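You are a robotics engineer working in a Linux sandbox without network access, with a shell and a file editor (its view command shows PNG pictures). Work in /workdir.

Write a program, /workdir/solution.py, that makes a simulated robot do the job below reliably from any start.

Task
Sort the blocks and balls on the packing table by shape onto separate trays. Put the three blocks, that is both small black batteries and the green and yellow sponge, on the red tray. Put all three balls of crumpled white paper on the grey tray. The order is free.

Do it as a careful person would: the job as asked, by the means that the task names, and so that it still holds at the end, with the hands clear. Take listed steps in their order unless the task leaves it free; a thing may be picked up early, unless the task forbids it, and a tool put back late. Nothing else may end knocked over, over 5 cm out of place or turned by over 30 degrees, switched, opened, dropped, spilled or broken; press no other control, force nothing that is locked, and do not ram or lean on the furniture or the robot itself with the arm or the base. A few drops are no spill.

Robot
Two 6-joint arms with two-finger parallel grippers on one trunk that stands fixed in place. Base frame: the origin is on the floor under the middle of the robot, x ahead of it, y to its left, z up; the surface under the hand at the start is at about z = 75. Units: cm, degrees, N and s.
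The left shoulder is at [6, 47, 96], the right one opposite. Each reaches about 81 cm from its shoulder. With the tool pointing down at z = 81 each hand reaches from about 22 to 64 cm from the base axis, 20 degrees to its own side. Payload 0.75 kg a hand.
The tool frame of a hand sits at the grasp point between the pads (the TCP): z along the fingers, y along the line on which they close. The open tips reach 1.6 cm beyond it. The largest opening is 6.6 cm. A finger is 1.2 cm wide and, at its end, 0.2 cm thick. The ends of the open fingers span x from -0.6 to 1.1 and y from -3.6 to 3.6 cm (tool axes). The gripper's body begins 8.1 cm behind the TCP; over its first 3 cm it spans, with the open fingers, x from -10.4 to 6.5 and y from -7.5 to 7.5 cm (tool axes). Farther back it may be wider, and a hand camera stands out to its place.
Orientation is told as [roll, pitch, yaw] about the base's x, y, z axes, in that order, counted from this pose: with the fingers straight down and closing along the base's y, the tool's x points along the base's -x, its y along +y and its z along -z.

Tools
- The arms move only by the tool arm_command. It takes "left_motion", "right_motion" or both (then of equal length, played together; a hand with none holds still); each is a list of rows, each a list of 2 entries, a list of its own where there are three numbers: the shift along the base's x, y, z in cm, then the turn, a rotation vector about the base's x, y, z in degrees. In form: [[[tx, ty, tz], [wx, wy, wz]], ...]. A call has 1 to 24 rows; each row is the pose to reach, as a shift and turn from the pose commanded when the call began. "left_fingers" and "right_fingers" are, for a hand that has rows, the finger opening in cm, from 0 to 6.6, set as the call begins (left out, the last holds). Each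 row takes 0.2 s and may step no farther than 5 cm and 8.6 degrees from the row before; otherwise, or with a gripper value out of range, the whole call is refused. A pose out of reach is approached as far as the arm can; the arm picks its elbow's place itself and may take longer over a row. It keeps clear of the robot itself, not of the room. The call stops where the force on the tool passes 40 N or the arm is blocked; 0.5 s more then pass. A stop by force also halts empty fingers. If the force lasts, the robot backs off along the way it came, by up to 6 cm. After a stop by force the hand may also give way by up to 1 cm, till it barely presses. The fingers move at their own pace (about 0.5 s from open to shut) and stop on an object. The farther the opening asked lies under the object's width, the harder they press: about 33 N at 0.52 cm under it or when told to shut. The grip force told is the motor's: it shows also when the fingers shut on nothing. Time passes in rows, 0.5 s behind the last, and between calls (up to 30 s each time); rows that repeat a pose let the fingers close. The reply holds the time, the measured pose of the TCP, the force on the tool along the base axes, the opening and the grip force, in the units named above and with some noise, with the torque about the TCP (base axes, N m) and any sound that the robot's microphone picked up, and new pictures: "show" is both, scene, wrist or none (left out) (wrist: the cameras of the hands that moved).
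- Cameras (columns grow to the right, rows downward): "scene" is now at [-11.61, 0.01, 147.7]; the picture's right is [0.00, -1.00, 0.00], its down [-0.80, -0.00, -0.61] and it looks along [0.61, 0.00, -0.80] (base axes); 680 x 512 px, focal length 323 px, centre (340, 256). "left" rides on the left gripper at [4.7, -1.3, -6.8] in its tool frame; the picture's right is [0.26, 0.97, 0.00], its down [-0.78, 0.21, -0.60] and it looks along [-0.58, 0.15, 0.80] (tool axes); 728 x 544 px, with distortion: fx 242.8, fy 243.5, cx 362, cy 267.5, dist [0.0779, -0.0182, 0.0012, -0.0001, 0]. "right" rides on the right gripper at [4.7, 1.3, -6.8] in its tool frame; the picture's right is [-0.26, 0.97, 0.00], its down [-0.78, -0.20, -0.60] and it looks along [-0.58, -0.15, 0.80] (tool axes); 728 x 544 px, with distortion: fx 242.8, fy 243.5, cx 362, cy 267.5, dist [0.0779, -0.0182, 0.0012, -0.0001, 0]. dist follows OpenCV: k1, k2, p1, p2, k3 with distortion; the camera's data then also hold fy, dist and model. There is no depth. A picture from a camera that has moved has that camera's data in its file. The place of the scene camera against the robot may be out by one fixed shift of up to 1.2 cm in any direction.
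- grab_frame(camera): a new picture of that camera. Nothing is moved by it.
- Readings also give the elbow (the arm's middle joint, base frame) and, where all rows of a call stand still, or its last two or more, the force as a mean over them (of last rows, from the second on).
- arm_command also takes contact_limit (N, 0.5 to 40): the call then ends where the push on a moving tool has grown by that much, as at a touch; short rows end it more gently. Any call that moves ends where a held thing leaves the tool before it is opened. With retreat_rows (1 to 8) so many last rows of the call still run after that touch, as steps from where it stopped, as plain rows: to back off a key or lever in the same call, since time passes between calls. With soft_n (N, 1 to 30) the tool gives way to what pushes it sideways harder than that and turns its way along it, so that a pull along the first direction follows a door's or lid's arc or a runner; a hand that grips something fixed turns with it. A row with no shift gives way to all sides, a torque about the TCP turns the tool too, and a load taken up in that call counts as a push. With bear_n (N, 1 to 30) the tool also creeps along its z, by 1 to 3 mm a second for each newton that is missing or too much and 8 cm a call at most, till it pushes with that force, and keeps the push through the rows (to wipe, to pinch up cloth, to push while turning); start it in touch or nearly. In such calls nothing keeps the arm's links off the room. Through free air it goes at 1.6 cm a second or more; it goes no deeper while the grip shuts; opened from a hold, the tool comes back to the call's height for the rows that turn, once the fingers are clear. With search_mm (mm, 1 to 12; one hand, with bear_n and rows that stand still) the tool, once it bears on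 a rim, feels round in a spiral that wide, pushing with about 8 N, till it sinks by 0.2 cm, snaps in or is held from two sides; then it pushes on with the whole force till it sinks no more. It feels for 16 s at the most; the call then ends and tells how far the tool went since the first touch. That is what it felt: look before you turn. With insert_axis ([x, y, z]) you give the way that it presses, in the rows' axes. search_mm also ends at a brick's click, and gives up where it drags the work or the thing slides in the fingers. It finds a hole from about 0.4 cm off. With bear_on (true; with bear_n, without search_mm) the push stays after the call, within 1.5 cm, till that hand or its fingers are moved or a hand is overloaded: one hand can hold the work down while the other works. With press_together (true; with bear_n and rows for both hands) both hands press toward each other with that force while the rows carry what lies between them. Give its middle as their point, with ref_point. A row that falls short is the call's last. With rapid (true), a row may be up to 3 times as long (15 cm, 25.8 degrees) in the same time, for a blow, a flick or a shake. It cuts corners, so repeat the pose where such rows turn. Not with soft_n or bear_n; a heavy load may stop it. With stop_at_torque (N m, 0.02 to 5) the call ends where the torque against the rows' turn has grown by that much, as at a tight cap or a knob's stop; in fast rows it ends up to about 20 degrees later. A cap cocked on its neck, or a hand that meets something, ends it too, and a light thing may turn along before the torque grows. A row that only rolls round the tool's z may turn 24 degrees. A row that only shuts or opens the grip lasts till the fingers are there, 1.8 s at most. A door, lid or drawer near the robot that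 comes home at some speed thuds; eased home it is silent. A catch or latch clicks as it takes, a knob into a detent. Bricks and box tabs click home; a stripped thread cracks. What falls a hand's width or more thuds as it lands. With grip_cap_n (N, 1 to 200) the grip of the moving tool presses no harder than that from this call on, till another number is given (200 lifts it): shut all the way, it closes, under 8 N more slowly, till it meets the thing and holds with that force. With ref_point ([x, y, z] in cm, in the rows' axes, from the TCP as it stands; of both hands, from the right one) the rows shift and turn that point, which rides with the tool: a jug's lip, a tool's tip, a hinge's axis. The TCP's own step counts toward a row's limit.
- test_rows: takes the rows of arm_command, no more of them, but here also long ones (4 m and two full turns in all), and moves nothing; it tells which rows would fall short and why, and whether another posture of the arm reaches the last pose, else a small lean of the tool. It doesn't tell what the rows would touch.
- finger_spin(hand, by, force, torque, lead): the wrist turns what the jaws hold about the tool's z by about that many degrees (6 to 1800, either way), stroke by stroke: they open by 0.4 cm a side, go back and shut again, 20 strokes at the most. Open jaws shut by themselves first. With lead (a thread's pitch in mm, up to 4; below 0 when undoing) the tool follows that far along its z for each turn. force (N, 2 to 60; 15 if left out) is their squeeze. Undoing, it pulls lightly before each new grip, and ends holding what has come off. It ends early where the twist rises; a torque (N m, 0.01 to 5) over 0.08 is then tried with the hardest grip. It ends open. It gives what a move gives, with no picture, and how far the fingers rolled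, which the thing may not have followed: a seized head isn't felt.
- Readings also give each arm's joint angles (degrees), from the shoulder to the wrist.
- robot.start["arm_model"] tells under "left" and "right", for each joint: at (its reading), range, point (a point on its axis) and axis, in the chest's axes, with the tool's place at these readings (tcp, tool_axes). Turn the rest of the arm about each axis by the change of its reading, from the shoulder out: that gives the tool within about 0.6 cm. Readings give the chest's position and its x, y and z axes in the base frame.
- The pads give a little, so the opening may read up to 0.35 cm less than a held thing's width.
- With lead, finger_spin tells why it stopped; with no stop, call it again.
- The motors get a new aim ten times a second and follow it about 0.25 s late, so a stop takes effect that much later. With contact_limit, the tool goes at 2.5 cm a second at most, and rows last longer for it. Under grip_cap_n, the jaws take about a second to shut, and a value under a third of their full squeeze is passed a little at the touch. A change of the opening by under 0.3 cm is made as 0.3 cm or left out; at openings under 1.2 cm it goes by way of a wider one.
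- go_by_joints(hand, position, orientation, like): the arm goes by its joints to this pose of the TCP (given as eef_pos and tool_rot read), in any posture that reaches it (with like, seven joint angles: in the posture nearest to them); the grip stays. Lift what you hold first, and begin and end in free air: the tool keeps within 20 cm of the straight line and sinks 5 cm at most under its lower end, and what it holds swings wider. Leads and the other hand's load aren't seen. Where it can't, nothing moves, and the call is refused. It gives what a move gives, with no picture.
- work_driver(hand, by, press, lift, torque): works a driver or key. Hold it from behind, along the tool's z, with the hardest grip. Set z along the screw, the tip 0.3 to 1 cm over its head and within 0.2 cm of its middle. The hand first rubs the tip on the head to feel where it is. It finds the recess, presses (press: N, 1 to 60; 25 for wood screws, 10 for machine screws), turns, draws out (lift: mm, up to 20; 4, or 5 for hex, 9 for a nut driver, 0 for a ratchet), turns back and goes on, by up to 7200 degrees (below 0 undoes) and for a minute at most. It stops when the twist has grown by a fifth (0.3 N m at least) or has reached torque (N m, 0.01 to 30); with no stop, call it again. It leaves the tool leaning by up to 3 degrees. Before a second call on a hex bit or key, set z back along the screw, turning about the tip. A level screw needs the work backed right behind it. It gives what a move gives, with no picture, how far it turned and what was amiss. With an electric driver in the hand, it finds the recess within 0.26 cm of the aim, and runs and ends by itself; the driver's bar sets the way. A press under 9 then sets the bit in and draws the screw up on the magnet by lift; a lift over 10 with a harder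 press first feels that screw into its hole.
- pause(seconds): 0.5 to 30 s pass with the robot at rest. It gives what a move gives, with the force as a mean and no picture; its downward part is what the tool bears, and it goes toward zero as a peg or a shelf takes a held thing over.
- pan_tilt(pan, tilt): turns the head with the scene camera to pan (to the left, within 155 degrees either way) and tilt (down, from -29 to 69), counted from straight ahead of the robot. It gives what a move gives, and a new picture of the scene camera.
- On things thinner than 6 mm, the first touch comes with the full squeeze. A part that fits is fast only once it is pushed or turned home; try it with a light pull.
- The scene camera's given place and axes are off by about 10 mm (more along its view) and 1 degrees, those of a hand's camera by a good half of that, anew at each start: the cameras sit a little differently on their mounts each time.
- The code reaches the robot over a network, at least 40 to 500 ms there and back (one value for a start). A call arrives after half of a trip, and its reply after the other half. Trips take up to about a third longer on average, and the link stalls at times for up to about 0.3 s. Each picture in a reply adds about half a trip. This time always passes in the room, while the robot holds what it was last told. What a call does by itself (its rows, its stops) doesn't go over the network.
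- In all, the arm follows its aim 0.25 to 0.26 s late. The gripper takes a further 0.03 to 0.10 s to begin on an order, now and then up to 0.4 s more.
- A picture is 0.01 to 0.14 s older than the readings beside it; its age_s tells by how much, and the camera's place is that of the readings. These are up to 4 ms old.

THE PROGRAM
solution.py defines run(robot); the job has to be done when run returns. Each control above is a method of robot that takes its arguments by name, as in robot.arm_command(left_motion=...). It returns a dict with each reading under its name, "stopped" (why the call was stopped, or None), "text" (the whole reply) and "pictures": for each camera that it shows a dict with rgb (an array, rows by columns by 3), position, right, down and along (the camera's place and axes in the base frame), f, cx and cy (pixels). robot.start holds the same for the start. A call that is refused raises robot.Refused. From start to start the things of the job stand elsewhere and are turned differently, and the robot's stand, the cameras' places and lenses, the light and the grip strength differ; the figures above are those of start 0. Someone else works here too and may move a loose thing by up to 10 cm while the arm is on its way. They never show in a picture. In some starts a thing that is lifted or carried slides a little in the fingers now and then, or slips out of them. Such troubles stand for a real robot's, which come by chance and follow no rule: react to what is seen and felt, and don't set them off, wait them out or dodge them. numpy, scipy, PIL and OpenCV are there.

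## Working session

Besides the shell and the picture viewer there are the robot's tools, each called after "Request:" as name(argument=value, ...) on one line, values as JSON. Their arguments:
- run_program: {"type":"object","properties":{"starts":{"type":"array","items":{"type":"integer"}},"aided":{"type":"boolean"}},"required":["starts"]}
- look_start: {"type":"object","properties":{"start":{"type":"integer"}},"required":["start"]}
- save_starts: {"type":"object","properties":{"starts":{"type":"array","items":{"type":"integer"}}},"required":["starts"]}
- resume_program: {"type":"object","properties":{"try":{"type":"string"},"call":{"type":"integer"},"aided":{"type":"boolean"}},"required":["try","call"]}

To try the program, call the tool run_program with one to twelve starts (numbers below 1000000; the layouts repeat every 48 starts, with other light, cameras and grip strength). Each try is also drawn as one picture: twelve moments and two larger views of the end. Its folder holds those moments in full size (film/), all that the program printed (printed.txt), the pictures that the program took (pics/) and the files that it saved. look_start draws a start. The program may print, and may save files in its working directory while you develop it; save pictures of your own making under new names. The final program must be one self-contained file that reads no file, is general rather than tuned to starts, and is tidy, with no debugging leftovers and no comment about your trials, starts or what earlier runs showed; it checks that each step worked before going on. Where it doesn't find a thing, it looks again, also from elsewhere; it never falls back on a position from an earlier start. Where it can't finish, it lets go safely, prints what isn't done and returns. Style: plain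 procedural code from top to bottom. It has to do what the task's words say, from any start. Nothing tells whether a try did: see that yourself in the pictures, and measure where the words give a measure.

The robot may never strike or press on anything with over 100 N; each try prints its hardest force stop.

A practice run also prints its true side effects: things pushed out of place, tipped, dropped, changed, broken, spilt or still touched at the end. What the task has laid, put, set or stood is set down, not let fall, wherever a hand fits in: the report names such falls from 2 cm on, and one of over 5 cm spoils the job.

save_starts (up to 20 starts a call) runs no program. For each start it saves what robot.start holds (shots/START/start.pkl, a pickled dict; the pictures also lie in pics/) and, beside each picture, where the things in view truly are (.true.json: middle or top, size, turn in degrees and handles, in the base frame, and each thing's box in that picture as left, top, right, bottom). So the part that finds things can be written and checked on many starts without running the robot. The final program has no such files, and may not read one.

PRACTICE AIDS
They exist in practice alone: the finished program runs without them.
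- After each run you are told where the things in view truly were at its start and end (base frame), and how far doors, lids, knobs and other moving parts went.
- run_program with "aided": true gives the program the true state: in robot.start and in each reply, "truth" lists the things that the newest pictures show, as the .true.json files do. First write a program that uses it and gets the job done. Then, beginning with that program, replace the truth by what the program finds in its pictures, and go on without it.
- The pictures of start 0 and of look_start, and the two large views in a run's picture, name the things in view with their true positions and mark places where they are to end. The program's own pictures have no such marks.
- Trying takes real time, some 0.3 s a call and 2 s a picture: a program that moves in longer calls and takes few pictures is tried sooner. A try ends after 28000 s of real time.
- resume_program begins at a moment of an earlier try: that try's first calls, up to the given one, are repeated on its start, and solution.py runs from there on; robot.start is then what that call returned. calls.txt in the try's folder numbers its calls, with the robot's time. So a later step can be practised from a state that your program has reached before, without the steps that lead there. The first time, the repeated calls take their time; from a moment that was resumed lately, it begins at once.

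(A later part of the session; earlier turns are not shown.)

```bash
cd /workdir; cat > dev/tab.py <<'E'
import pickle,json,numpy as np
for s in range(48):
    d=pickle.load(open(f'shots/{s}/start.pkl','rb'))
    th={}
    for c in ['scene','left','right']:
        for t in json.load(open(f'shots/{s}/pics/000_{c}.true.json'))['things']:
            if 'centre' in t and any(k in t['name'] for k in ['tray','battery','sponge','ball','wrapper']):
                th[(t['name'],tuple(t['centre']))]=t
    print(s,'L',d['left_eef_pos'],d['left_tool_rot'],'R',d['right_eef_pos'],d['right_tool_rot'],d['head pan, tilt'],d['pictures']['scene']['position'],d['pictures']['scene']['f'],d['chest position'])
    print('   ',' '.join(f"{k[0].split()[-1][:3] if 'tray' not in k[0] else k[0][:3]}({k[1][0]:.0f},{k[1][1]:.0f},{k[1][2]:.1f};{t.get('yaw',0):.0f})" for k,t in sorted(th.items())))
E
python3 dev/tab.py
```

```text
0 L [38.2, 33.49, 99.62] [0.4, 0.5, -0.2] R [35.05, -5.12, 102.95] [-0.7, 0.4, 0.0] [0.1, 52.7] [-1.161e+01  1.000e-02  1.477e+02] 323.1 [0.01, -0.0, 95.99]
    wra(47,39,77.0;-11) gre(63,22,76.5;-90) bal(29,6,77.2;-81) bal(31,38,77.2;124) bat(32,-14,76.5;-71) bat(42,16,76.5;-49) red(65,0,77.5;-90) spo(33,-26,76.6;0)
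1 L [28.03, 7.46, 106.45] [0.6, 0.3, -0.1] R [38.08, -17.24, 99.68] [-0.5, 0.5, 0.1] [1.6, 48.0] [-11.02   0.26 148.47] 273.7 [-0.01, 0.0, 96.01]
    wra(30,12,77.0;-114) gre(58,6,76.5;-90) bal(37,-9,77.2;-130) bal(38,34,77.2;129) bat(25,2,76.5;150) bat(28,-21,76.5;-69) red(60,-15,77.5;-90) spo(26,-42,76.6;0)
2 L [42.24, 26.17, 99.76] [0.3, 0.7, -0.1] R [33.26, -12.0, 98.21] [-0.6, 0.5, 0.1] [-3.2, 57.6] [-12.33  -0.47 146.95] 278.8 [-0.0, -0.0, 95.99]
    wra(30,19,77.0;-99) gre(58,16,76.5;-90) bal(25,-3,77.2;-121) bal(37,29,77.2;-17) bat(26,-15,76.5;-175) bat(33,9,76.5;-63) red(60,-5,77.5;-90) spo(26,-31,76.6;0)
3 L [33.74, 10.64, 101.0] [0.6, 0.5, -0.2] R [32.02, -15.19, 106.67] [-0.6, 0.4, 0.0] [0.5, 51.9] [-1.1510e+01  8.0000e-02  1.4783e+02] 295.3 [-0.0, -0.0, 96.0]
    wra(25,19,77.0;17) gre(58,6,76.5;-90) bal(27,-13,77.2;51) bal(34,28,77.2;-41) bat(25,-25,76.5;7) bat(38,5,76.5;-167) red(60,-15,77.5;-90) spo(42,-43,76.6;0)
4 L [34.45, 23.83, 105.33] [0.4, 0.3, -0.1] R [34.87, -6.07, 101.35] [-0.7, 0.5, 0.0] [13.1, 47.3] [-11.18   2.21 148.59] 297.2 [-0.02, 0.01, 96.0]
    wra(46,25,77.0;-94) gre(63,22,76.5;-90) bal(29,3,77.2;-174) bal(44,46,77.2;-78) bat(34,-16,76.5;10) bat(41,8,76.5;-11) red(65,0,77.5;-90) spo(40,-31,76.6;0)
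5 L [32.88, 13.12, 100.13] [0.6, 0.4, 0.0] R [34.0, -9.8, 100.28] [-0.6, 0.4, 0.0] [-16.3, 59.8] [-12.97  -2.25 146.64] 296.8 [0.0, 0.02, 95.99]
    wra(24,20,77.0;-66) gre(58,16,76.5;-90) bal(38,-4,77.2;-89) bal(40,26,77.2;162) bat(28,6,76.5;-34) bat(28,-18,76.5;13) red(64,-7,77.5;-93) spo(36,-31,76.6;0)
6 L [41.58, 21.88, 98.22] [0.3, 0.5, -0.1] R [32.2, -14.75, 105.05] [-0.6, 0.4, 0.1] [2.9, 51.1] [-11.42   0.47 147.95] 291.8 [-0.0, 0.01, 95.98]
    wra(23,18,77.0;24) gre(53,12,76.5;-90) bal(35,30,77.2;121) bal(42,-9,77.2;169) bat(29,7,76.5;-41) bat(30,-8,76.5;-108) spo(27,-40,76.6;0)
7 L [32.36, 14.38, 100.26] [0.6, 0.5, -0.1] R [37.88, -17.76, 98.48] [-0.5, 0.5, 0.0] [4.1, 47.1] [-10.92   0.69 148.62] 288.3 [0.0, -0.01, 96.02]
    wra(33,16,77.0;148) gre(58,6,76.5;-90) bal(26,-6,77.2;4) bal(36,31,77.2;-74) bat(24,-21,76.5;24) bat(37,2,76.5;165) red(60,-15,77.5;-90) spo(32,-33,76.6;0)
8 L [41.41, 31.0, 106.61] [0.3, 0.5, -0.1] R [28.38, -5.92, 105.1] [-0.6, 0.3, 0.1] [1.2, 46.4] [-10.82   0.2  148.74] 280.0 [0.01, -0.0, 95.99]
    wra(34,29,77.0;-127) gre(53,16,76.5;-90) bal(26,6,77.2;52) bal(29,42,77.2;-146) bat(26,18,76.5;-107) bat(30,-24,76.5;137) spo(34,-36,76.6;0)
9 L [31.96, 15.27, 106.26] [0.4, 0.4, -0.1] R [33.53, -11.31, 102.21] [-0.5, 0.2, 0.0] [0.0, 49.2] [-1.1160e+01 -1.0000e-02  1.4828e+02] 292.9 [-0.01, 0.0, 95.98]
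    wra(39,15,77.0;130) gre(58,12,76.5;-90) bal(28,-1,77.2;-171) bal(31,33,77.2;-133) bat(26,7,76.5;-93) bat(46,-27,76.5;44) red(60,-10,77.5;-90) spo(26,-28,76.6;0)
10 L [42.59, 26.61, 97.76] [0.4, 0.5, -0.1] R [34.28, -8.76, 97.69] [-0.7, 0.5, 0.1] [-1.9, 43.1] [-10.45  -0.34 149.33] 269.0 [0.0, -0.0, 96.0]
    wra(35,27,77.0;-103) gre(63,22,76.5;-90) bal(29,38,77.2;-32) bal(33,13,77.2;-146) bat(29,-15,76.5;-150) bat(43,11,76.5;-46) red(65,0,77.5;-90) spo(48,-19,76.6;0)
11 L [33.81, 10.59, 97.76] [0.7, 0.4, 0.0] R [31.5, -16.22, 107.49] [-0.5, 0.4, 0.1] [1.8, 48.4] [-11.06   0.3  148.4 ] 320.1 [0.01, -0.01, 96.0]
    wra(29,26,77.0;148) gre(58,12,76.5;-90) bal(34,-6,77.2;-116) bal(42,27,77.2;-172) bat(28,-27,76.5;-4) bat(35,14,76.5;116) red(60,-10,77.5;-90) spo(38,-42,76.6;0)
12 L [30.03, 18.79, 107.86] [0.5, 0.4, -0.1] R [34.89, -5.76, 97.55] [-0.5, 0.5, 0.2] [1.6, 48.2] [-11.04   0.28 148.43] 286.8 [-0.01, 0.01, 96.02]
    wra(34,25,76.8;67) gre(53,16,76.5;-90) bal(28,34,77.2;-40) bal(30,3,77.2;8) bat(24,-12,76.5;49) bat(27,12,76.5;71) red(55,-5,77.5;-90) spo(28,-28,76.6;0)
13 L [36.21, 20.97, 101.4] [0.4, 0.4, -0.1] R [33.95, -9.9, 98.04] [-0.6, 0.5, 0.1] [-6.1, 52.0] [-11.58  -0.97 147.81] 286.5 [0.01, 0.01, 96.01]
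    wra(34,22,77.0;62) gre(58,16,76.5;-90) bal(34,3,77.2;-31) bal(38,36,77.2;151) bat(27,-12,76.5;-89) bat(40,11,76.5;128) red(60,-5,77.5;-90) spo(41,-30,76.6;0)
14 L [27.35, 9.69, 105.88] [0.7, 0.3, -0.1] R [37.62, -18.29, 100.77] [-0.4, 0.4, 0.0] [-4.6, 61.6] [-12.97  -0.62 146.38] 329.6 [0.01, 0.02, 96.0]
    wra(26,10,77.0;-165) gre(58,12,76.5;-90) bal(28,-8,77.2;-145) bal(40,31,77.2;96) bat(29,-23,76.5;-35) bat(40,6,76.5;14) red(58,-13,77.5;98) spo(45,-38,76.6;0)
15 L [36.16, 21.1, 106.26] [0.5, 0.4, 0.0] R [27.84, -8.11, 107.71] [-0.6, 0.4, 0.1] [-10.7, 54.2] [-11.98  -1.65 147.47] 273.6 [-0.0, -0.0, 96.01]
    wra(36,22,77.0;105) gre(63,12,76.5;-90) bal(36,-1,77.2;6) bal(42,35,77.2;28) bat(26,-15,76.5;-153) bat(30,11,76.5;180) spo(39,-32,76.6;0)
16 L [27.25, 10.02, 106.37] [0.8, 0.4, 0.0] R [31.71, -15.86, 104.45] [-0.5, 0.4, 0.1] [2.4, 56.0] [-12.09   0.36 147.19] 332.8 [0.01, 0.01, 96.0]
    wra(41,10,77.0;101) gre(58,12,76.5;-90) bal(31,30,77.2;-122) bal(33,2,77.2;-76) bat(27,14,76.5;-136) bat(32,-13,76.5;-8) red(60,-10,77.5;-90) spo(41,-39,76.6;0)
17 L [33.77, 10.72, 99.54] [0.7, 0.4, -0.1] R [36.74, -19.93, 100.74] [-0.5, 0.5, 0.1] [-20.9, 62.4] [-13.56  -2.72 146.28] 320.5 [-0.0, 0.01, 95.99]
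    wra(31,10,77.0;63) gre(58,6,76.5;-90) bal(28,21,77.2;52) bal(29,-2,77.2;-102) bat(23,-20,76.5;142) bat(38,-0,76.5;-94) red(60,-15,77.5;-90) spo(26,-41,76.6;0)
18 L [39.69, 32.1, 100.37] [0.2, 0.5, -0.1] R [50.04, -47.09, 99.72] [0.0, 0.7, 0.1] [9.8, 49.9] [-11.39   1.62 148.15] 284.4 [-0.0, -0.0, 96.01]
    wra(24,31,77.0;13) bal(22,4,77.2;109) bal(26,40,77.2;-1) bat(21,17,76.5;100) bat(24,-16,76.5;-76) spo(30,-27,76.6;0)
19 L [37.27, 18.96, 98.62] [0.5, 0.5, -0.1] R [28.36, -5.95, 107.36] [-0.7, 0.4, 0.1] [1.8, 56.7] [-12.19   0.26 147.09] 326.5 [-0.0, -0.0, 96.0]
    wra(28,23,77.0;9) gre(58,16,76.5;-90) bal(33,3,77.2;102) bal(38,19,77.2;165) bat(24,-3,76.5;-132) bat(24,11,76.5;14) red(61,-9,77.5;94) spo(32,-21,76.6;0)
20 L [42.43, 20.94, 97.1] [0.4, 0.7, -0.1] R [39.01, -14.86, 97.92] [-0.4, 0.6, 0.0] [6.9, 59.5] [-12.65   0.98 146.69] 270.2 [0.02, -0.0, 96.0]
    wra(36,17,77.0;-85) gre(58,16,76.5;-90) bal(31,40,77.2;-158) bal(32,-1,77.2;28) bat(23,-11,76.5;109) bat(28,8,76.5;147) red(60,-5,77.5;-90) spo(30,-32,76.6;0)
21 L [35.23, 22.61, 103.26] [0.5, 0.5, 0.0] R [34.11, -9.18, 100.62] [-0.5, 0.5, 0.1] [4.7, 49.2] [-11.19   0.78 148.27] 336.1 [0.01, -0.01, 95.99]
    wra(41,16,77.0;-98) gre(58,16,76.5;-90) bal(30,7,77.2;5) bal(38,40,77.2;-23) bat(23,-16,76.5;34) bat(28,17,76.5;124) red(60,-5,77.5;-90) spo(36,-26,76.6;0)
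22 L [37.11, 19.36, 100.89] [0.5, 0.5, 0.0] R [34.14, -9.19, 101.39] [-0.6, 0.4, 0.0] [-5.9, 54.3] [-11.88  -0.92 147.46] 311.8 [-0.02, -0.0, 96.0]
    wra(30,14,77.0;81) gre(58,12,76.5;-90) bal(26,0,77.2;-132) bal(38,40,77.2;56) bat(30,-12,76.5;-177) bat(38,15,76.5;139) red(60,-10,77.5;-90) spo(38,-37,76.6;0)
23 L [26.46, 11.97, 107.91] [0.5, 0.3, -0.1] R [33.12, -12.57, 105.15] [-0.5, 0.4, 0.1] [-0.7, 53.3] [-1.171e+01 -1.000e-01  1.476e+02] 295.8 [0.0, -0.01, 95.98]
    wra(40,18,77.0;-100) gre(58,12,76.5;-90) bal(33,20,77.2;7) bal(34,-4,77.2;-21) bat(26,8,76.5;43) bat(28,-22,76.5;61) red(60,-10,77.5;-90) spo(33,-37,76.6;0)
24 L [32.41, 14.25, 100.43] [0.6, 0.4, -0.1] R [39.52, -47.05, 99.97] [0.0, 0.7, 0.0] [-6.5, 47.4] [-11.    -1.1  148.57] 350.1 [0.0, -0.01, 96.01]
    wra(39,8,77.0;-92) bal(37,34,77.2;-48) bal(38,-2,77.2;-82) bat(22,-17,76.5;110) bat(26,6,76.5;119) spo(38,-46,76.6;0)
25 L [34.64, 23.48, 101.19] [0.4, 0.5, -0.1] R [28.71, -4.17, 106.66] [-0.7, 0.4, 0.0] [16.8, 56.4] [-12.49   2.48 147.14] 282.7 [-0.02, 0.01, 96.0]
    wra(45,36,77.0;87) gre(63,22,76.5;-90) bal(33,4,77.2;73) bal(36,41,77.2;-128) bat(30,-4,76.5;-94) bat(30,16,76.5;-158) spo(29,-22,76.6;0)
26 L [37.41, 27.86, 99.05] [0.3, 0.5, 0.0] R [27.66, -8.81, 106.47] [-0.8, 0.3, 0.0] [8.4, 52.9] [-11.74   1.32 147.66] 334.2 [-0.0, -0.01, 95.99]
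    wra(24,25,77.0;-85) gre(58,16,76.5;-90) bal(25,4,77.2;130) bal(35,44,77.2;152) bat(25,13,76.5;3) bat(27,-14,76.5;-15) spo(37,-34,76.6;0)
27 L [31.35, 16.44, 107.74] [0.4, 0.5, -0.1] R [32.96, -12.84, 98.85] [-0.6, 0.4, 0.1] [9.7, 56.5] [-12.27   1.44 147.12] 277.9 [0.0, -0.0, 96.0]
    wra(33,13,77.0;-87) bal(32,32,77.2;43) bal(39,-1,77.2;172) bat(28,-22,76.5;-13) bat(46,7,76.5;162) red(65,-10,77.5;-90) spo(40,-32,76.6;0)
28 L [33.26, 12.16, 99.45] [0.5, 0.4, 0.1] R [38.5, -24.2, 97.58] [-0.4, 0.4, 0.0] [-7.5, 57.9] [-12.43  -1.09 146.91] 311.1 [-0.01, -0.01, 96.02]
    wra(24,18,77.0;108) gre(58,6,76.5;-90) bal(27,-9,77.2;113) bal(30,32,77.2;-99) bat(34,0,76.5;-13) bat(37,-24,76.5;-93) red(60,-15,77.5;-90) spo(26,-34,76.6;0)
29 L [32.96, 12.92, 103.92] [0.7, 0.5, -0.1] R [36.9, -19.66, 100.74] [-0.5, 0.5, 0.1] [-16.0, 53.6] [-12.09  -2.46 147.56] 260.2 [-0.01, -0.01, 96.0]
    wra(35,26,77.0;167) gre(58,12,76.5;-90) bal(24,24,77.2;101) bal(32,-5,77.2;-5) bat(25,-20,76.5;-155) bat(30,4,76.5;-103) red(60,-10,77.5;-90) spo(34,-34,76.6;0)
30 L [36.86, 33.2, 98.01] [0.3, 0.4, -0.2] R [28.56, -4.89, 106.75] [-0.6, 0.3, 0.1] [10.7, 58.2] [-12.55   1.54 146.87] 292.2 [-0.01, -0.02, 96.0]
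    wra(29,28,77.0;-176) gre(63,22,76.5;-90) bal(30,37,77.2;15) bal(32,15,77.2;41) bat(32,-4,76.5;-136) bat(45,18,76.5;44) spo(44,-28,76.6;0)
31 L [31.2, 16.75, 107.63] [0.5, 0.5, 0.0] R [33.2, -12.21, 100.6] [-0.6, 0.4, 0.0] [7.4, 44.5] [-10.68   1.31 149.08] 287.9 [-0.0, 0.01, 96.01]
    wra(28,15,77.0;136) gre(58,16,76.5;-90) bal(32,0,77.2;135) bal(37,31,77.2;-50) bat(24,4,76.5;6) bat(27,-21,76.5;15) red(60,-5,77.5;-90) spo(37,-28,76.6;0)
32 L [33.4, 11.83, 100.81] [0.6, 0.4, -0.1] R [37.69, -17.98, 97.37] [-0.4, 0.6, 0.0] [10.9, 48.6] [-11.25   1.82 148.38] 263.7 [0.01, -0.01, 96.0]
    wra(29,23,77.0;11) gre(53,12,76.5;-90) bal(27,33,77.2;40) bal(29,-6,77.2;-14) bat(25,-26,76.5;3) bat(28,4,76.5;77) red(55,-10,77.5;-90) spo(34,-36,76.6;0)
33 L [33.79, 10.71, 103.84] [0.5, 0.5, -0.1] R [32.67, -13.48, 105.09] [-0.6, 0.5, 0.0] [-6.7, 58.8] [-12.55  -0.96 146.77] 342.0 [0.0, -0.0, 96.0]
    wra(33,14,77.0;134) gre(53,12,76.5;-90) bal(27,34,77.2;170) bal(34,-6,77.2;-77) bat(22,6,76.5;-155) bat(25,-17,76.5;-83) red(55,-10,77.5;-90) spo(27,-39,76.6;0)
34 L [34.63, 7.29, 98.07] [0.7, 0.6, -0.1] R [42.05, -29.88, 98.45] [-0.3, 0.4, 0.1] [-7.5, 60.0] [-12.76  -1.04 146.61] 321.0 [0.01, -0.01, 96.0]
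    wra(29,13,77.0;22) gre(58,6,76.5;-90) bal(26,23,77.2;-105) bal(35,-4,77.2;33) bat(25,-1,76.5;-106) bat(27,-14,76.5;-10) red(61,-19,77.5;80) spo(44,-43,76.6;0)
35 L [31.01, 17.1, 108.13] [0.4, 0.4, -0.1] R [32.78, -13.43, 104.57] [-0.6, 0.3, 0.1] [10.4, 61.0] [-12.97   1.42 146.47] 331.4 [0.01, 0.02, 96.01]
    wra(23,16,77.0;-68) gre(58,12,76.5;-90) bal(32,-2,77.2;-47) bal(38,30,77.2;104) bat(39,-23,76.5;-179) bat(41,9,76.5;-96) red(60,-10,77.5;-90) spo(26,-26,76.6;0)
36 L [34.37, 8.69, 104.3] [0.6, 0.4, -0.1] R [37.71, -18.02, 99.01] [-0.4, 0.5, 0.1] [2.3, 47.5] [-10.96   0.39 148.56] 312.6 [-0.01, -0.0, 95.98]
    wra(36,8,77.0;-23) gre(58,6,76.5;-90) bal(31,-2,77.2;37) bal(36,33,77.2;-6) bat(24,6,76.5;101) bat(34,-32,76.5;168) red(60,-15,77.5;-90) spo(44,-44,76.6;0)
37 L [33.29, 12.16, 103.94] [0.6, 0.3, -0.1] R [39.05, -22.22, 101.17] [-0.4, 0.5, 0.1] [-1.5, 48.9] [-11.12  -0.25 148.31] 280.1 [0.02, -0.0, 96.01]
    wra(27,18,77.0;-126) gre(58,6,76.5;-90) bal(28,0,77.2;-157) bal(40,24,77.2;-9) bat(26,-28,76.5;121) bat(38,4,76.5;-63) red(54,-21,77.5;89) spo(28,-43,76.6;0)
38 L [39.09, 14.64, 95.1] [0.5, 0.5, -0.1] R [32.42, -14.26, 101.61] [-0.6, 0.3, 0.0] [-15.3, 55.2] [-12.28  -2.31 147.31] 316.7 [-0.01, 0.01, 96.0]
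    wra(45,18,77.0;-80) gre(63,12,76.5;-90) bal(35,26,77.2;-106) bal(42,4,77.2;134) bat(29,0,76.5;99) bat(38,-15,76.5;-28) spo(28,-31,76.6;0)
39 L [36.07, 21.27, 98.52] [0.5, 0.4, -0.1] R [33.1, -12.63, 102.15] [-0.6, 0.4, 0.0] [2.0, 46.3] [-10.8    0.36 148.77] 297.1 [0.03, -0.01, 95.98]
    wra(40,20,77.0;164) gre(63,12,76.5;-90) bal(38,-5,77.2;140) bal(43,32,77.2;-16) bat(32,11,76.5;-57) bat(43,-16,76.5;-54) red(65,-10,77.5;-90) spo(28,-27,76.6;0)
40 L [32.8, 13.38, 102.66] [0.6, 0.4, -0.1] R [37.98, -17.52, 99.5] [-0.5, 0.6, 0.0] [-13.3, 63.6] [-13.46  -1.71 146.11] 274.0 [0.0, 0.0, 96.02]
    wra(33,19,77.0;-108) gre(53,12,76.5;-90) bal(28,31,77.2;-118) bal(31,7,77.2;-30) bat(23,15,76.5;170) bat(30,-23,76.5;165) red(55,-12,77.5;85) spo(27,-39,76.6;0)
41 L [32.94, 13.09, 104.71] [0.6, 0.5, 0.0] R [36.8, -19.85, 102.36] [-0.4, 0.5, 0.0] [3.2, 56.9] [-12.23   0.47 147.06] 308.8 [0.01, -0.0, 95.98]
    wra(35,13,77.0;-91) gre(58,6,76.5;-90) bal(27,-12,77.2;62) bal(39,30,77.2;-88) bat(24,2,76.5;165) bat(37,-13,76.5;-137) red(60,-15,77.5;-90) spo(36,-41,76.6;0)
42 L [28.45, 5.67, 104.34] [0.8, 0.4, -0.1] R [34.5, -23.69, 107.26] [-0.3, 0.4, 0.0] [-6.5, 61.5] [-12.97  -0.88 146.4 ] 295.4 [0.01, -0.01, 96.0]
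    wra(28,23,77.0;-101) gre(58,6,76.5;-90) bal(27,-7,77.2;13) bal(37,29,77.2;-158) bat(25,-22,76.5;155) bat(27,1,76.5;50) red(56,-18,77.5;-97) spo(30,-45,76.6;0)
43 L [27.38, 9.57, 107.07] [0.6, 0.3, -0.1] R [37.26, -18.99, 102.2] [-0.3, 0.5, 0.1] [-5.4, 58.2] [-12.43  -0.78 146.87] 298.2 [0.0, -0.0, 96.01]
    wra(29,16,77.0;-64) gre(58,12,76.5;-90) bal(32,-6,77.2;98) bal(40,28,77.2;-17) bat(24,-21,76.5;136) bat(36,6,76.5;-78) red(60,-10,77.5;-90) spo(38,-36,76.6;0)
44 L [33.71, 10.95, 104.47] [0.5, 0.5, 0.0] R [33.44, -11.61, 101.07] [-0.5, 0.5, 0.0] [-7.7, 60.5] [-12.82  -1.07 146.54] 277.3 [0.01, -0.0, 95.99]
    wra(28,22,77.0;98) gre(63,12,76.5;-90) bal(35,33,77.2;25) bal(42,-9,77.2;-40) bat(27,-18,76.5;47) bat(43,0,76.5;-149) red(66,-13,77.5;91) spo(40,-38,76.6;0)
45 L [40.72, 21.18, 97.6] [0.5, 0.5, 0.0] R [34.37, -8.35, 98.58] [-0.7, 0.4, 0.1] [-12.4, 56.9] [-12.41  -1.82 147.05] 339.9 [0.01, -0.02, 95.99]
    wra(24,19,77.0;142) gre(58,16,76.5;-90) bal(29,2,77.2;171) bal(38,28,77.2;-30) bat(37,3,76.5;90) bat(38,15,76.5;47) red(62,-10,77.5;-86) spo(37,-35,76.6;0)
46 L [33.97, 10.25, 104.17] [0.5, 0.4, -0.1] R [39.31, -14.19, 97.48] [-0.5, 0.5, 0.1] [-12.0, 47.4] [-11.15  -2.03 148.58] 353.4 [0.01, -0.0, 96.01]
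    wra(39,12,77.0;173) gre(63,12,76.5;-90) bal(35,23,77.2;137) bal(40,-2,77.2;112) bat(31,-1,76.5;-59) bat(40,-24,76.5;-6) red(65,-11,77.5;-90) spo(28,-26,76.6;0)
47 L [26.9, 10.83, 106.95] [0.6, 0.3, -0.1] R [33.07, -12.66, 103.79] [-0.6, 0.3, 0.1] [-8.9, 60.9] [-12.91  -1.21 146.49] 285.7 [-0.01, -0.0, 96.0]
    wra(38,17,77.0;171) bal(35,28,77.2;-145) bal(43,7,77.2;-148) bat(30,8,76.5;7) bat(31,-23,76.5;-70) red(65,-10,77.5;-90) spo(45,-30,76.6;0)
```

```bash
cd /workdir; python3 - <<'E'
import json,collections,numpy as np
S=collections.Counter()
for s in range(48):
    for t in json.load(open(f'shots/{s}/pics/000_scene.true.json'))['things']:
        if 'size' in t: S[(t['name'],tuple(t['size']))]+=1
        elif 'corners' in t:
            c=np.array(t['corners']); S[(t['name'],round(np.linalg.norm((c[0]-c[1])[:2])),round(np.linalg.norm((c[2]-c[1])[:2])),t['top_z'])]+=1
for k,v in S.items(): print(k,v)
E
cat > dev/base.py <<'E'
import numpy as np, cv2, pickle
from scipy.spatial.transform import Rotation as Rot
R0=np.diag([-1.,1,-1])
def pose(r,h):
    return np.array(r[h+'_eef_pos'],float), Rot.from_euler('xyz',r[h+'_tool_rot'],degrees=True).as_matrix()@R0
def tool(yaw,lean=0,side=0):
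    return Rot.from_euler('xyz',[side,-lean,yaw],degrees=True).as_matrix()@R0
LOG=[]
class B:
    def __init__(s,robot): s.robot=robot; s.r=robot.start; LOG.append(('start',robot.start))
    def rows(s,h,p,R,step=4.,n=None):
        p0,Rc=pose(s.r,h); d=np.array(p)-p0; w=np.degrees(Rot.from_matrix(R@Rc.T).as_rotvec())
        n=n or int(max(1,np.ceil(np.linalg.norm(d)/step),np.ceil(np.linalg.norm(w)/8)))
        return [[list(d*(i+1)/n),list(w*(i+1)/n)] for i in range(n)]
    def go(s,h,p,R,step=4.,tag='',**k):
        s.r=s.robot.arm_command(**{h+'_motion':s.rows(h,p,R,step)},**k)
        q,Q=pose(s.r,h)
        print(tag,h,'aim',np.round(p,1),'err',np.round(q-p,2),np.round(np.degrees(Rot.from_matrix(Q@R.T).as_rotvec()),1),'F',s.r[h+'_wrist_force'],'w',s.r[h+'_width'],s.r[h+'_grasp_force'],s.r['stopped'],'t',s.r['clock'])
        LOG.append((tag,s.r)); return s.r
    def save(s): pickle.dump(LOG,open('log.pkl','wb'))
E
cat dev/base.py > solution.py; cat >> solution.py <<'E'
def run(robot):
    b=B(robot)
    b.go('left',[35,50,102],tool(0),tag='park')
    b.go('right',[35,-50,102],tool(0),tag='park',show='scene')
    print(b.r['text'])
    print(b.r['truth'])
    b.go('right',[33,-26,95],tool(0),tag='a',show='wrist')
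    b.go('right',[33,-26,95],tool(0),tag='a')
    b.go('right',[33,-26,95],tool(0),tag='a')
    b.go('right',[33.1,-26,88],tool(-24),tag='b',show='wrist')
    b.go('right',[33.1,-26,84],tool(-24),tag='c',show='wrist')
    b.go('right',[33.1,-26,81],tool(-24),tag='d',show='wrist')
    b.go('right',[33.1,-25.7,81],tool(-24),tag='d')
    b.go('right',[33.1,-25.7,81],tool(-24),tag='d')
    b.go('right',[33.1,-26.3,81],tool(-24),tag='d')
    b.go('right',[33.1,-26.3,81],tool(-24),tag='d',show='wrist')
    b.go('right',[33.1,-26,86],tool(-24,25),tag='e',show='wrist')
    b.go('right',[33.1,-26,82],tool(-24,25),tag='f',show='wrist')
    b.go('right',[33.1,-26,95],tool(0),tag='g')
    b.go('right',[35,-8,95],tool(0),tag='g')
    b.go('left',[35,22,106],tool(-90,35),tag='h',show='both')
    b.go('right',[35,-8,95],tool(90),tag='g')
    LOG.append(('lf',robot.grab_frame(camera='left')))
    LOG.append(('sc',robot.grab_frame(camera='scene')))
    b.save()
E
```

```text
('printer battery', (4.0, 7.0, 3.0)) 96
('red tray', (21.0, 33.0)) 48
('sponge', 9, 6, 78.2) 24
('crumpled wrapper', (9.0, 5.0, 4.0)) 48
('grey tray', (19.0, 23.0)) 48
('paper ball', (5.5, 5.0, 4.5)) 96
('green pass sticker', (3.6, 3.6, 0.0)) 114
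('sticker sheet', (7.0, 16.0, 0.0)) 40
('grey tray', (20.0, 24.0, 3.0)) 44
('red tray', (22.0, 34.0, 5.0)) 39
('sponge', 6, 9, 78.2) 24
('long wrapped lamp', (5.1, 17.0, 4.2)) 27
('short wrapped lamp', (4.4, 13.4, 4.2)) 18
('mailer box', (20.0, 18.2, 6.0)) 7
('marker pen', (13.5, 2.0, 1.8)) 4
('parcel scale', (23.0, 28.0, 1.8)) 3
('long wrapped lamp', (4.0, 17.1, 4.2)) 5
('long wrapped lamp', (5.1, 15.8, 4.2)) 2
```

Request:
run_program(starts=[0], aided=true)

```text
start 0: the program ran to its end; ended at 30 s after 20 calls; force stops 0; side effects: none; picture: runs/004_start0/film.png
truly, at the start (base frame, cm): printer battery middle [31.6, -13.5, 76.5], turned -71.0 degrees; red tray top [65.0, 0.0, 75.3], turned -90.0 degrees; printer battery middle [42.1, 16.1, 76.5], turned -49.0 degrees; sponge middle [33.1, -26.0, 76.6]; crumpled wrapper middle [46.6, 39.0, 77.0], turned -11.0 degrees; grey tray top [63.0, 21.5, 75.4], turned -90.0 degrees; paper ball middle [29.2, 6.0, 77.2], turned -81.0 degrees; paper ball middle [30.6, 37.8, 77.2], turned 124.0 degrees; green pass sticker middle [55.0, 35.1, 75.1], turned -90.0 degrees; parcel scale tare button middle [53.8, 49.0, 76.9], slid to -0.0 (shut 0.0, open 0.2); green pass sticker middle [60.0, 35.5, 75.1], turned -80.0 degrees; sticker sheet middle [60.0, 35.5, 75.0], turned -86.0 degrees; green pass sticker middle [65.0, 35.8, 75.1], turned -70.0 degrees; grey tray middle [63.0, 21.5, 76.5], turned -90.0 degrees; mailer box left flap middle [65.7, -15.4, 80.8], turned to 180.1 degrees (shut 0.0, open 180.0); red tray middle [65.0, 0.0, 77.5], turned -90.0 degrees
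truly, at the end (base frame, cm): printer battery middle [31.6, -13.5, 76.5], turned -71.0 degrees; red tray top [65.0, 0.0, 75.3], turned -90.0 degrees; printer battery middle [42.1, 16.1, 76.5], turned -49.0 degrees; sponge middle [33.1, -26.0, 76.6]; crumpled wrapper middle [46.6, 39.0, 77.0], turned -11.0 degrees; grey tray top [63.0, 21.5, 75.4], turned -90.0 degrees; paper ball middle [29.2, 6.0, 77.2], turned -81.0 degrees; paper ball middle [30.6, 37.8, 77.2], turned 124.0 degrees; mailer box left flap middle [65.7, -15.4, 80.8], turned to 180.1 degrees (shut 0.0, open 180.0); red tray middle [65.0, 0.0, 77.5], turned -90.0 degrees; long wrapped lamp middle [65.6, -22.3, 77.4], turned -89.0 degrees; short wrapped lamp middle [64.3, -27.3, 77.4], turned -88.0 degrees; green pass sticker middle [55.0, 35.1, 75.1], turned -90.0 degrees; mailer box middle [65.9, -29.2, 78.0], turned -88.0 degrees; grey tray middle [63.0, 21.5, 76.5], turned -90.0 degrees; green pass sticker middle [60.0, 35.5, 75.1], turned -80.0 degrees
truly, parts that move: parcel scale tare button slides from 0 (shut) to 2 (open) mm: -0 at the start, -0 to -0 on the way, -0 at the end; mailer box left flap turns from 0 (shut) to 180 (open) degrees: 180.1 at the start, 180.1 to 180.1 on the way, 180.1 at the end; mailer box right flap turns from 0 (shut) to 180 (open) degrees: 152 at the start, 152 to 152 on the way, 152 at the end
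152.0, 'shut_open': [0.0, 180.0]}, {'name': 'green pass sticker', 'centre': [60.0, 35.5, 75.1], 'size': [3.6, 3.6, 0.0], 'yaw': -80.0, 'tilt': 0, 'foot_top_z': [75.0, 75.1]}, {'name': 'sticker sheet', 'centre': [60.0, 35.5, 75.0], 'size': [7.0, 16.0, 0.0], 'yaw': -86.0, 'tilt': 0, 'foot_top_z': [75.0, 75.0]}, {'name': 'parcel scale', 'centre': [64.5, 56.5, 75.9], 'size': [23.0, 28.0, 1.8], 'yaw': -90.0, 'tilt': 0, 'foot_top_z': [75.0, 76.8]}, {'name': 'green pass sticker', 'centre': [65.0, 35.8, 75.1], 'size': [3.6, 3.6, 0.0], 'yaw': -70.0, 'tilt': 0, 'foot_top_z': [75.0, 75.1]}, {'name': 'long wrapped lamp', 'centre': [66.8, -36.2, 77.4], 'size': [5.1, 15.8, 4.2], 'yaw': -88.0, 'tilt': 0, 'foot_top_z': [75.3, 79.5]}]
a right aim [ 33 -26  95] err [-0.4  -0.97  0.18] [-0.4 -0.7 -0.2] F [-10.2, -8.2, -2.2] w 6.6 0.0 None t 7.0
a right aim [ 33 -26  95] err [0.06 0.12 0.11] [ 0.1 -0.7 -0.1] F [-9.8, -8.7, -3.9] w 6.6 0.1 None t 8.0
a right aim [ 33 -26  95] err [0.15 0.2  0.06] [0.1 0.2 0.4] F [-10.8, -7.9, -3.7] w 6.6 0.1 None t 9.1
b right aim [ 33.1 -26.   88. ] err [0.21 0.16 0.49] [ 0.1 -0.5 -0.3] F [3.3, 1.6, 6.0] w 6.6 0.0 None t 10.6
c right aim [ 33.1 -26.   84. ] err [0.06 0.07 0.26] [-0.  -0.3 -0.2] F [3.2, 2.1, 6.1] w 6.6 0.0 None t 11.8
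d right aim [ 33.1 -26.   81. ] err [-0.15  0.   -0.23] [-0.3  0.3  0.3] F [2.7, 3.2, 5.7] w 6.6 0.0 None t 12.8
d right aim [ 33.1 -25.7  81. ] err [-0.11 -0.29 -0.41] [-0.2  0.2  0. ] F [-2.2, -2.6, 4.5] w 6.6 0.0 None t 13.8
d right aim [ 33.1 -25.7  81. ] err [-0.26 -0.16 -0.38] [-0.1  0.6  0. ] F [-6.2, -4.4, -2.0] w 6.6 0.1 None t 14.7
d right aim [ 33.1 -26.3  81. ] err [-0.13  0.15 -0.38] [-0.5  0.6  0.2] F [-1.9, -0.7, -7.6] w 6.6 0.2 None t 15.6
d right aim [ 33.1 -26.3  81. ] err [ 0.19 -0.04 -0.03] [-0.1  0.2 -0.4] F [7.8, 7.1, -7.0] w 6.6 0.0 None t 16.5
e right aim [ 33.1 -26.   86. ] err [0.3  0.2  0.12] [ 0.5 -0.2  0.6] F [9.0, 10.1, -5.3] w 6.6 0.2 None t 18.1
f right aim [ 33.1 -26.   82. ] err [0.21 0.05 1.09] [ 0.6 -1.1  0.3] F [1.8, 1.9, 5.6] w 6.6 0.0 None t 19.3
g right aim [ 33.1 -26.   95. ] err [-0.39 -0.17 -1.65] [-1.4  1.1  0.2] F [-1.7, 0.6, -9.0] w 6.6 0.0 None t 21.1
g right aim [35 -8 95] err [0.21 0.08 0.74] [ 0.7 -0.7  0. ] F [-12.3, -15.0, -5.3] w 6.6 0.0 None t 22.8
h left aim [ 35  22 106] err [-0.28  0.17  0.23] [-0.5  0.5  0.7] F [-11.1, 5.6, -6.4] w 6.6 0.1 None t 25.9
g right aim [35 -8 95] err [ 0.1  -0.13  0.19] [-0.1  1.3 -0.6] F [-0.7, -0.5, 4.0] w 6.6 0.0 None t 29.2
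```

```bash
cd /workdir; ls runs/004_start0 runs/004_start0/*/; cat runs/004_start0/calls.txt | cut -c1-200 | head -8; head -c 1500 runs/004_start0/printed.txt
```

```text
runs/004_start0:
calls.txt
film
film.png
log.pkl
pics
printed.txt
solution.py

runs/004_start0/film/:
00_0s.png
01_5s.png
02_5s.png
03_11s.png
04_16s.png
05_16s.png
06_23s.png
07_23s.png
08_26s.png
09_30s.png
10_30s.png
11_30s.png

runs/004_start0/pics/:
000_left.json
000_left.png
000_right.json
000_right.png
000_scene.json
000_scene.png
002_scene.json
002_scene.png
003_right.json
003_right.png
006_right.json
006_right.png
008_right.json
008_right.png
009_right.json
009_right.png
013_right.json
013_right.png
015_right.json
015_right.png
016_right.json
016_right.png
020_left.json
020_left.png
020_scene.json
020_scene.png
022_left.json
022_left.png
023_scene.json
023_scene.png
1 1.6 s arm_command
2 4.8 s arm_command
3 7.0 s arm_command
4 8.0 s arm_command
5 9.1 s arm_command
6 10.6 s arm_command
7 11.8 s arm_command
8 12.8 s arm_command
park left aim [ 35  50 102] err [ 0.54 -0.02 -0.29] [-0.5  0.5  0. ] F [14.3, 1.4, 2.1] w 6.6 0.1 None t 1.6
park right aim [ 35 -50 102] err [-0.25  0.39  0.39] [1.1 1.  0.2] F [12.1, -1.5, 4.4] w 6.6 0.0 None t 4.8
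clock: 4.8
left_eef_pos: [35.45, 50.05, 101.7]
left_tool_rot: [-0.7, 0.6, 0.1]
left_wrist_force: [11.7, 0.6, 0.0]
left_wrist_torque: [0.11, -0.34, 0.04]
left_width: 6.6
left_grasp_force: 0.0
left_joint angles: [-6.3, -10.8, 0.0, 110.3, 0.6, 81.2, -6.4]
left_elbow: [6.19, 46.99, 126.61]
right_eef_pos: [34.75, -49.61, 102.39]
right_tool_rot: [1.1, 1.0, 0.2]
right_wrist_force: [12.1, -1.5, 4.4]
right_wrist_torque: [-0.05, 0.43, 0.0]
right_width: 6.6
right_grasp_force: 0.0
right_joint angles: [-5.8, -12.1, 0.0, 110.2, 1.0, 83.1, -6.2]
right_elbow: [5.51, -47.0, 126.61]
right joints allow a turn about the tool's z of: [180.0, -160.0]
chest position: [0.01, -0.0, 95.99]
chest axes: [[1.0, 0.0, 0.0], [0.0, 1.0, 0.0], [0.0, 0.0, 1.0]]
head pan, tilt: [0.1, 52.7]
[{'name': 'printer battery', 'centre': [31.6, -13.5, 76.5], 'size': [4.0, 7.0, 3.0], 'yaw': -71.0, 'tilt': 0, 'foot_top_z': [75.0, 78.0]}, {'name': 'red tray', 'top': [65.0, 0.0, 75.3], 'size': [21.0, 33.0], 'yaw': -90.0}, {'name': 'printer battery', 'centre': [42.1, 16.1, 76.5], 'size': [4.0, 7.0, 3.0], 'yaw': -49.0, 'tilt': 0, 'foot_top_z': [75.0, 78.0]}, {'name': 'sponge', 'centre': [33.1, -26.0, 76.6], 'corners': [[38.4, -25.1, 75.3], [30.2, -21.4, 75.3], [27.8, -26.9, 75.3], [36.0, -30.6, 77.9]], 'top_z': 78
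```

```bash
cd /workdir; cat > dev/grid.py <<'E'
import sys,cv2,numpy as np
# grid.py out cols scale gamma files...
out,cols,sc,g=sys.argv[1],int(sys.argv[2]),float(sys.argv[3]),float(sys.argv[4])
ims=[]
for f in sys.argv[5:]:
    im=cv2.imread(f); im=(255*(im/255.)**g).astype(np.uint8)
    im=cv2.resize(im,(int(728*sc),int(544*sc)),interpolation=cv2.INTER_AREA)
    cv2.putText(im,f.split('/')[-1][:-4],(3,14),0,0.45,(0,255,255),1); ims.append(im)
while len(ims)%cols: ims.append(ims[0]*0)
cv2.imwrite(out,np.vstack([np.hstack(ims[i:i+cols]) for i in range(0,len(ims),cols)]))
E
P=runs/004_start0/pics; python3 dev/grid.py dev/g.png 3 0.66 0.7 $P/003_right.png $P/006_right.png $P/008_right.png $P/009_right.png $P/015_right.png $P/016_right.png;  python3 dev/grid.py dev/h.png 2 1 0.5 $P/020_left.png $P/022_left.png $P/002_scene.png $P/023_scene.png
```

```text
(no output)
```

View /workdir/dev/g.png

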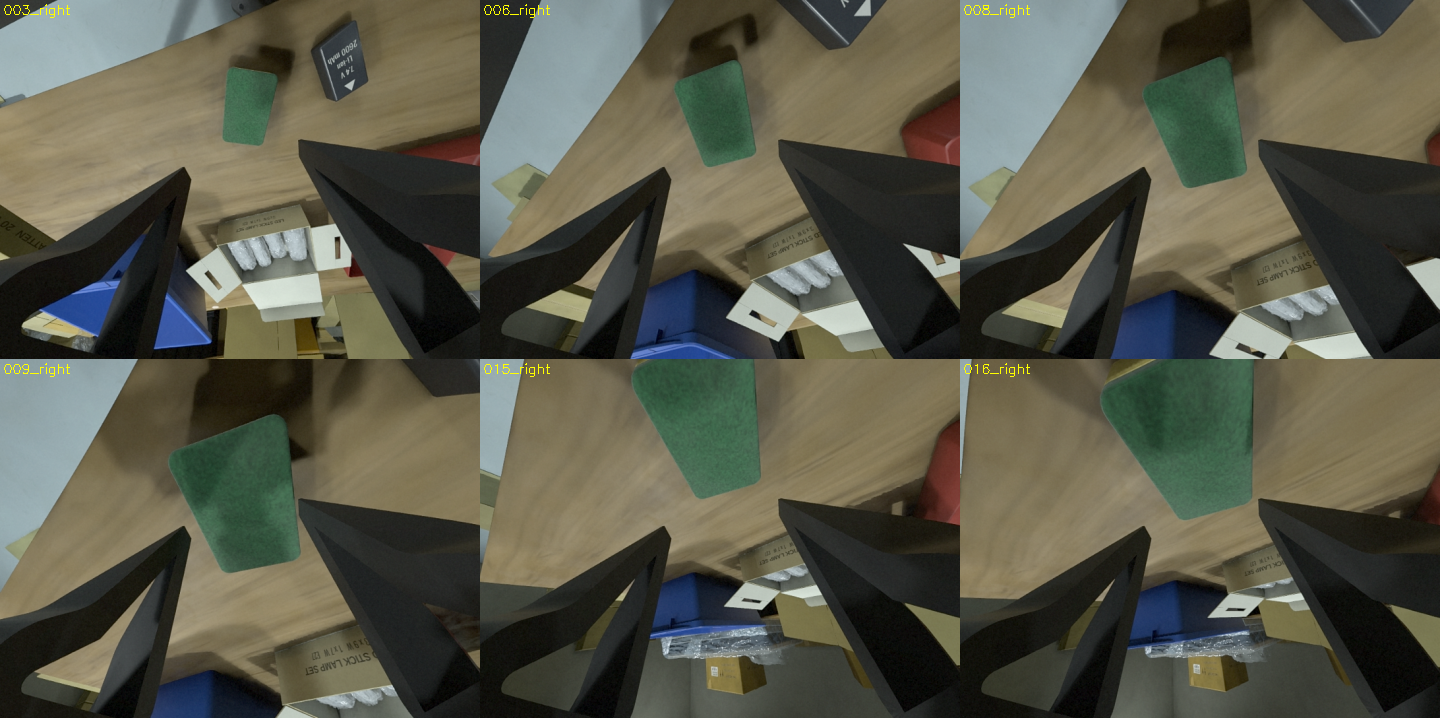

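View /workdir/dev/h.png

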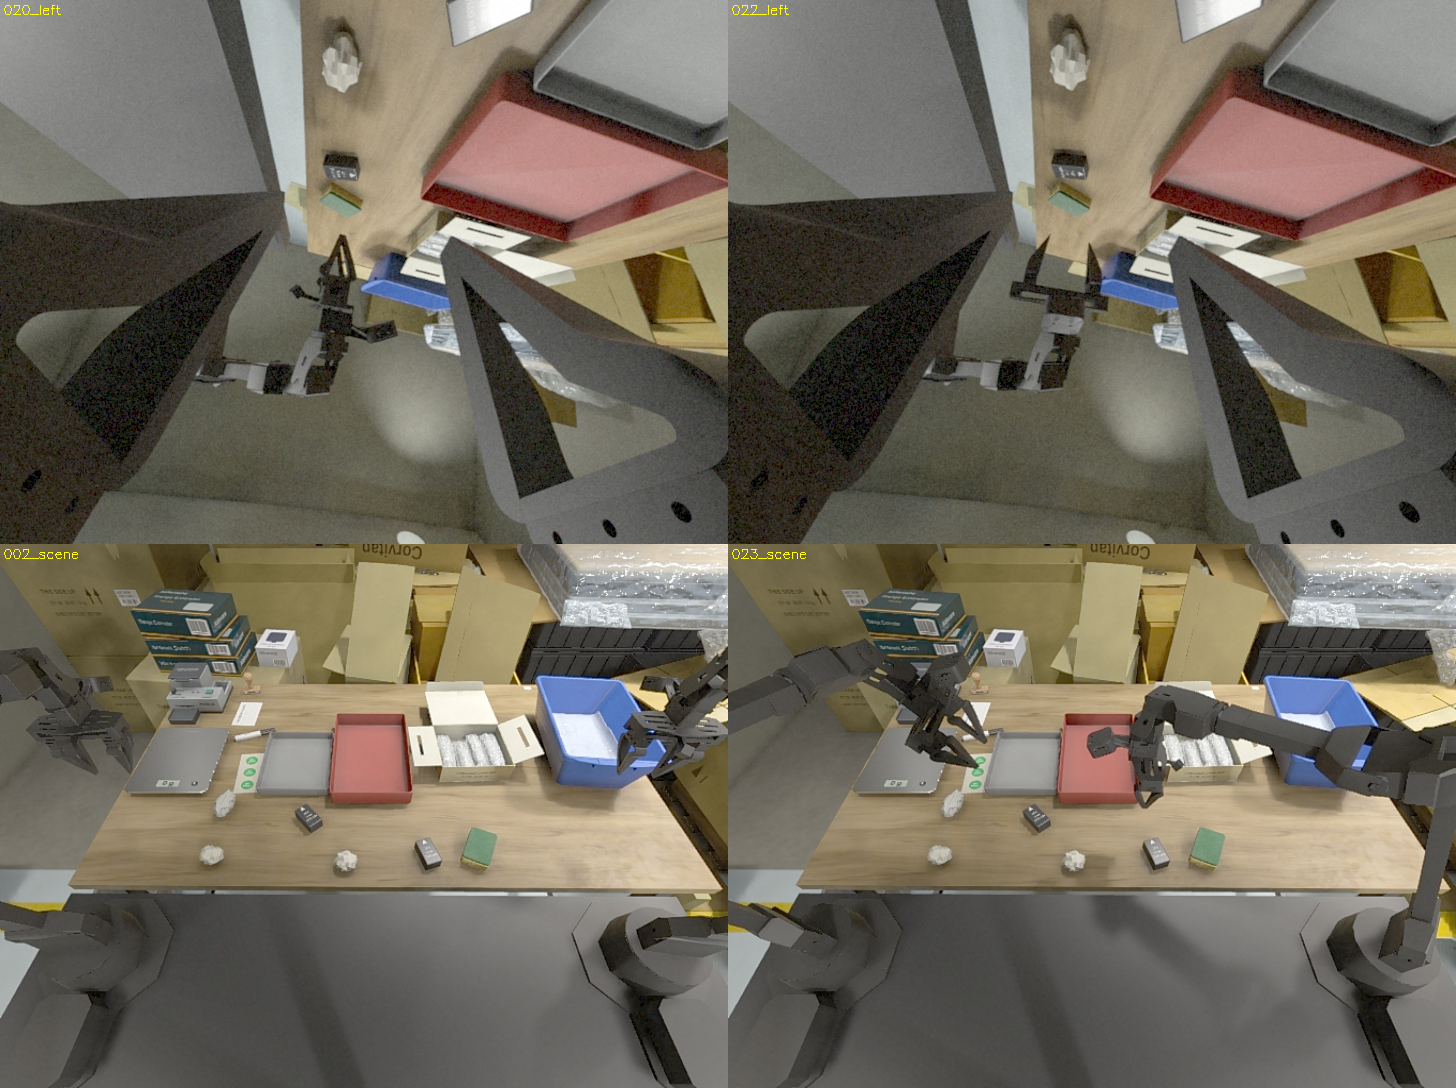

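```bash
cd /workdir; cat > dev/cam.py <<'E'
import numpy as np, cv2
def axes(p): return np.array([p['right'],p['down'],p['along']],float)
def KD(p): return np.array([[p['f'],0,p['cx']],[0,p.get('fy',p['f']),p['cy']],[0,0,1.]]), np.array(p.get('dist',np.zeros(5)),float)
def proj(p,X):
    K,D=KD(p); Xc=(np.atleast_2d(X)-p['position'])@axes(p).T
    return cv2.projectPoints(Xc.astype(float),np.zeros(3),np.zeros(3),K,D)[0][:,0]
def rays(p,uv):
    K,D=KD(p); n=cv2.undistortPoints(np.array(uv,float).reshape(-1,1,2),K,D)[:,0]
    return np.c_[n,np.ones(len(n))]@axes(p)
def hit(p,uv,z):
    d=rays(p,uv); return p['position']+d*((z-p['position'][2])/d[:,2:3])
E
cat > dev/e1.py <<'E'
import sys; sys.path.insert(0,'dev')
from base import *; from cam import *
L=pickle.load(open('runs/004_start0/log.pkl','rb'))
for t,r in L: print(t,list(r['pictures']),end='; ')
r=[r for t,r in L if t=='h'][0]; p=r['pictures']['left']
print(r['right_eef_pos'],r['right_tool_rot'],p['position'])
r2=[r for t,r in L if t=='lf'][0]; print(r2.keys())
ims=[]
for pp in (p,r2['pictures']['left']):
    im=(255*(pp['rgb'][215:375,265:425]/255.)**.45).astype(np.uint8); ims.append(cv2.resize(im,None,fx=4,fy=4,interpolation=cv2.INTER_CUBIC))
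cv2.imwrite('dev/g.png',np.hstack(ims)[...,::-1])
sc=L[2][1]['pictures']['scene']
for z in (75,78,81,83,85):
    print(z,hit(sc,[[340,331]],z).round(1),hit(p,[[235,0],[266,190],[255,0],[279,185]],z).round(1)[:,:2].tolist())
E
python3 dev/e1.py
```

```text
start ['scene', 'right', 'left']; park []; park ['scene']; a ['right']; a []; a []; b ['right']; c ['right']; d ['right']; d []; d []; d []; d ['right']; e ['right']; f ['right']; g []; g []; h ['scene', 'left']; g []; lf ['left']; sc ['scene']; [35.24, -7.77, 95.75] [0.8, -0.7, 0.0] [ 33.45  29.98 108.97]
dict_keys(['stopped', 'text', 'taken', 'truth', 'pictures'])
75 [[21.2  0.  75. ]] [[18.4, 8.8], [16.1, -27.4], [20.6, 9.5], [19.6, -23.7]]
78 [[19.8  0.  78. ]] [[19.7, 10.7], [17.6, -22.3], [21.7, 11.3], [20.8, -18.9]]
81 [[18.5  0.  81. ]] [[21.0, 12.6], [19.1, -17.3], [22.9, 13.2], [22.0, -14.2]]
83 [[17.6  0.  83. ]] [[21.9, 13.8], [20.2, -13.9], [23.6, 14.4], [22.8, -11.0]]
85 [[16.7  0.  85. ]] [[22.8, 15.0], [21.2, -10.5], [24.4, 15.6], [23.7, -7.9]]
```

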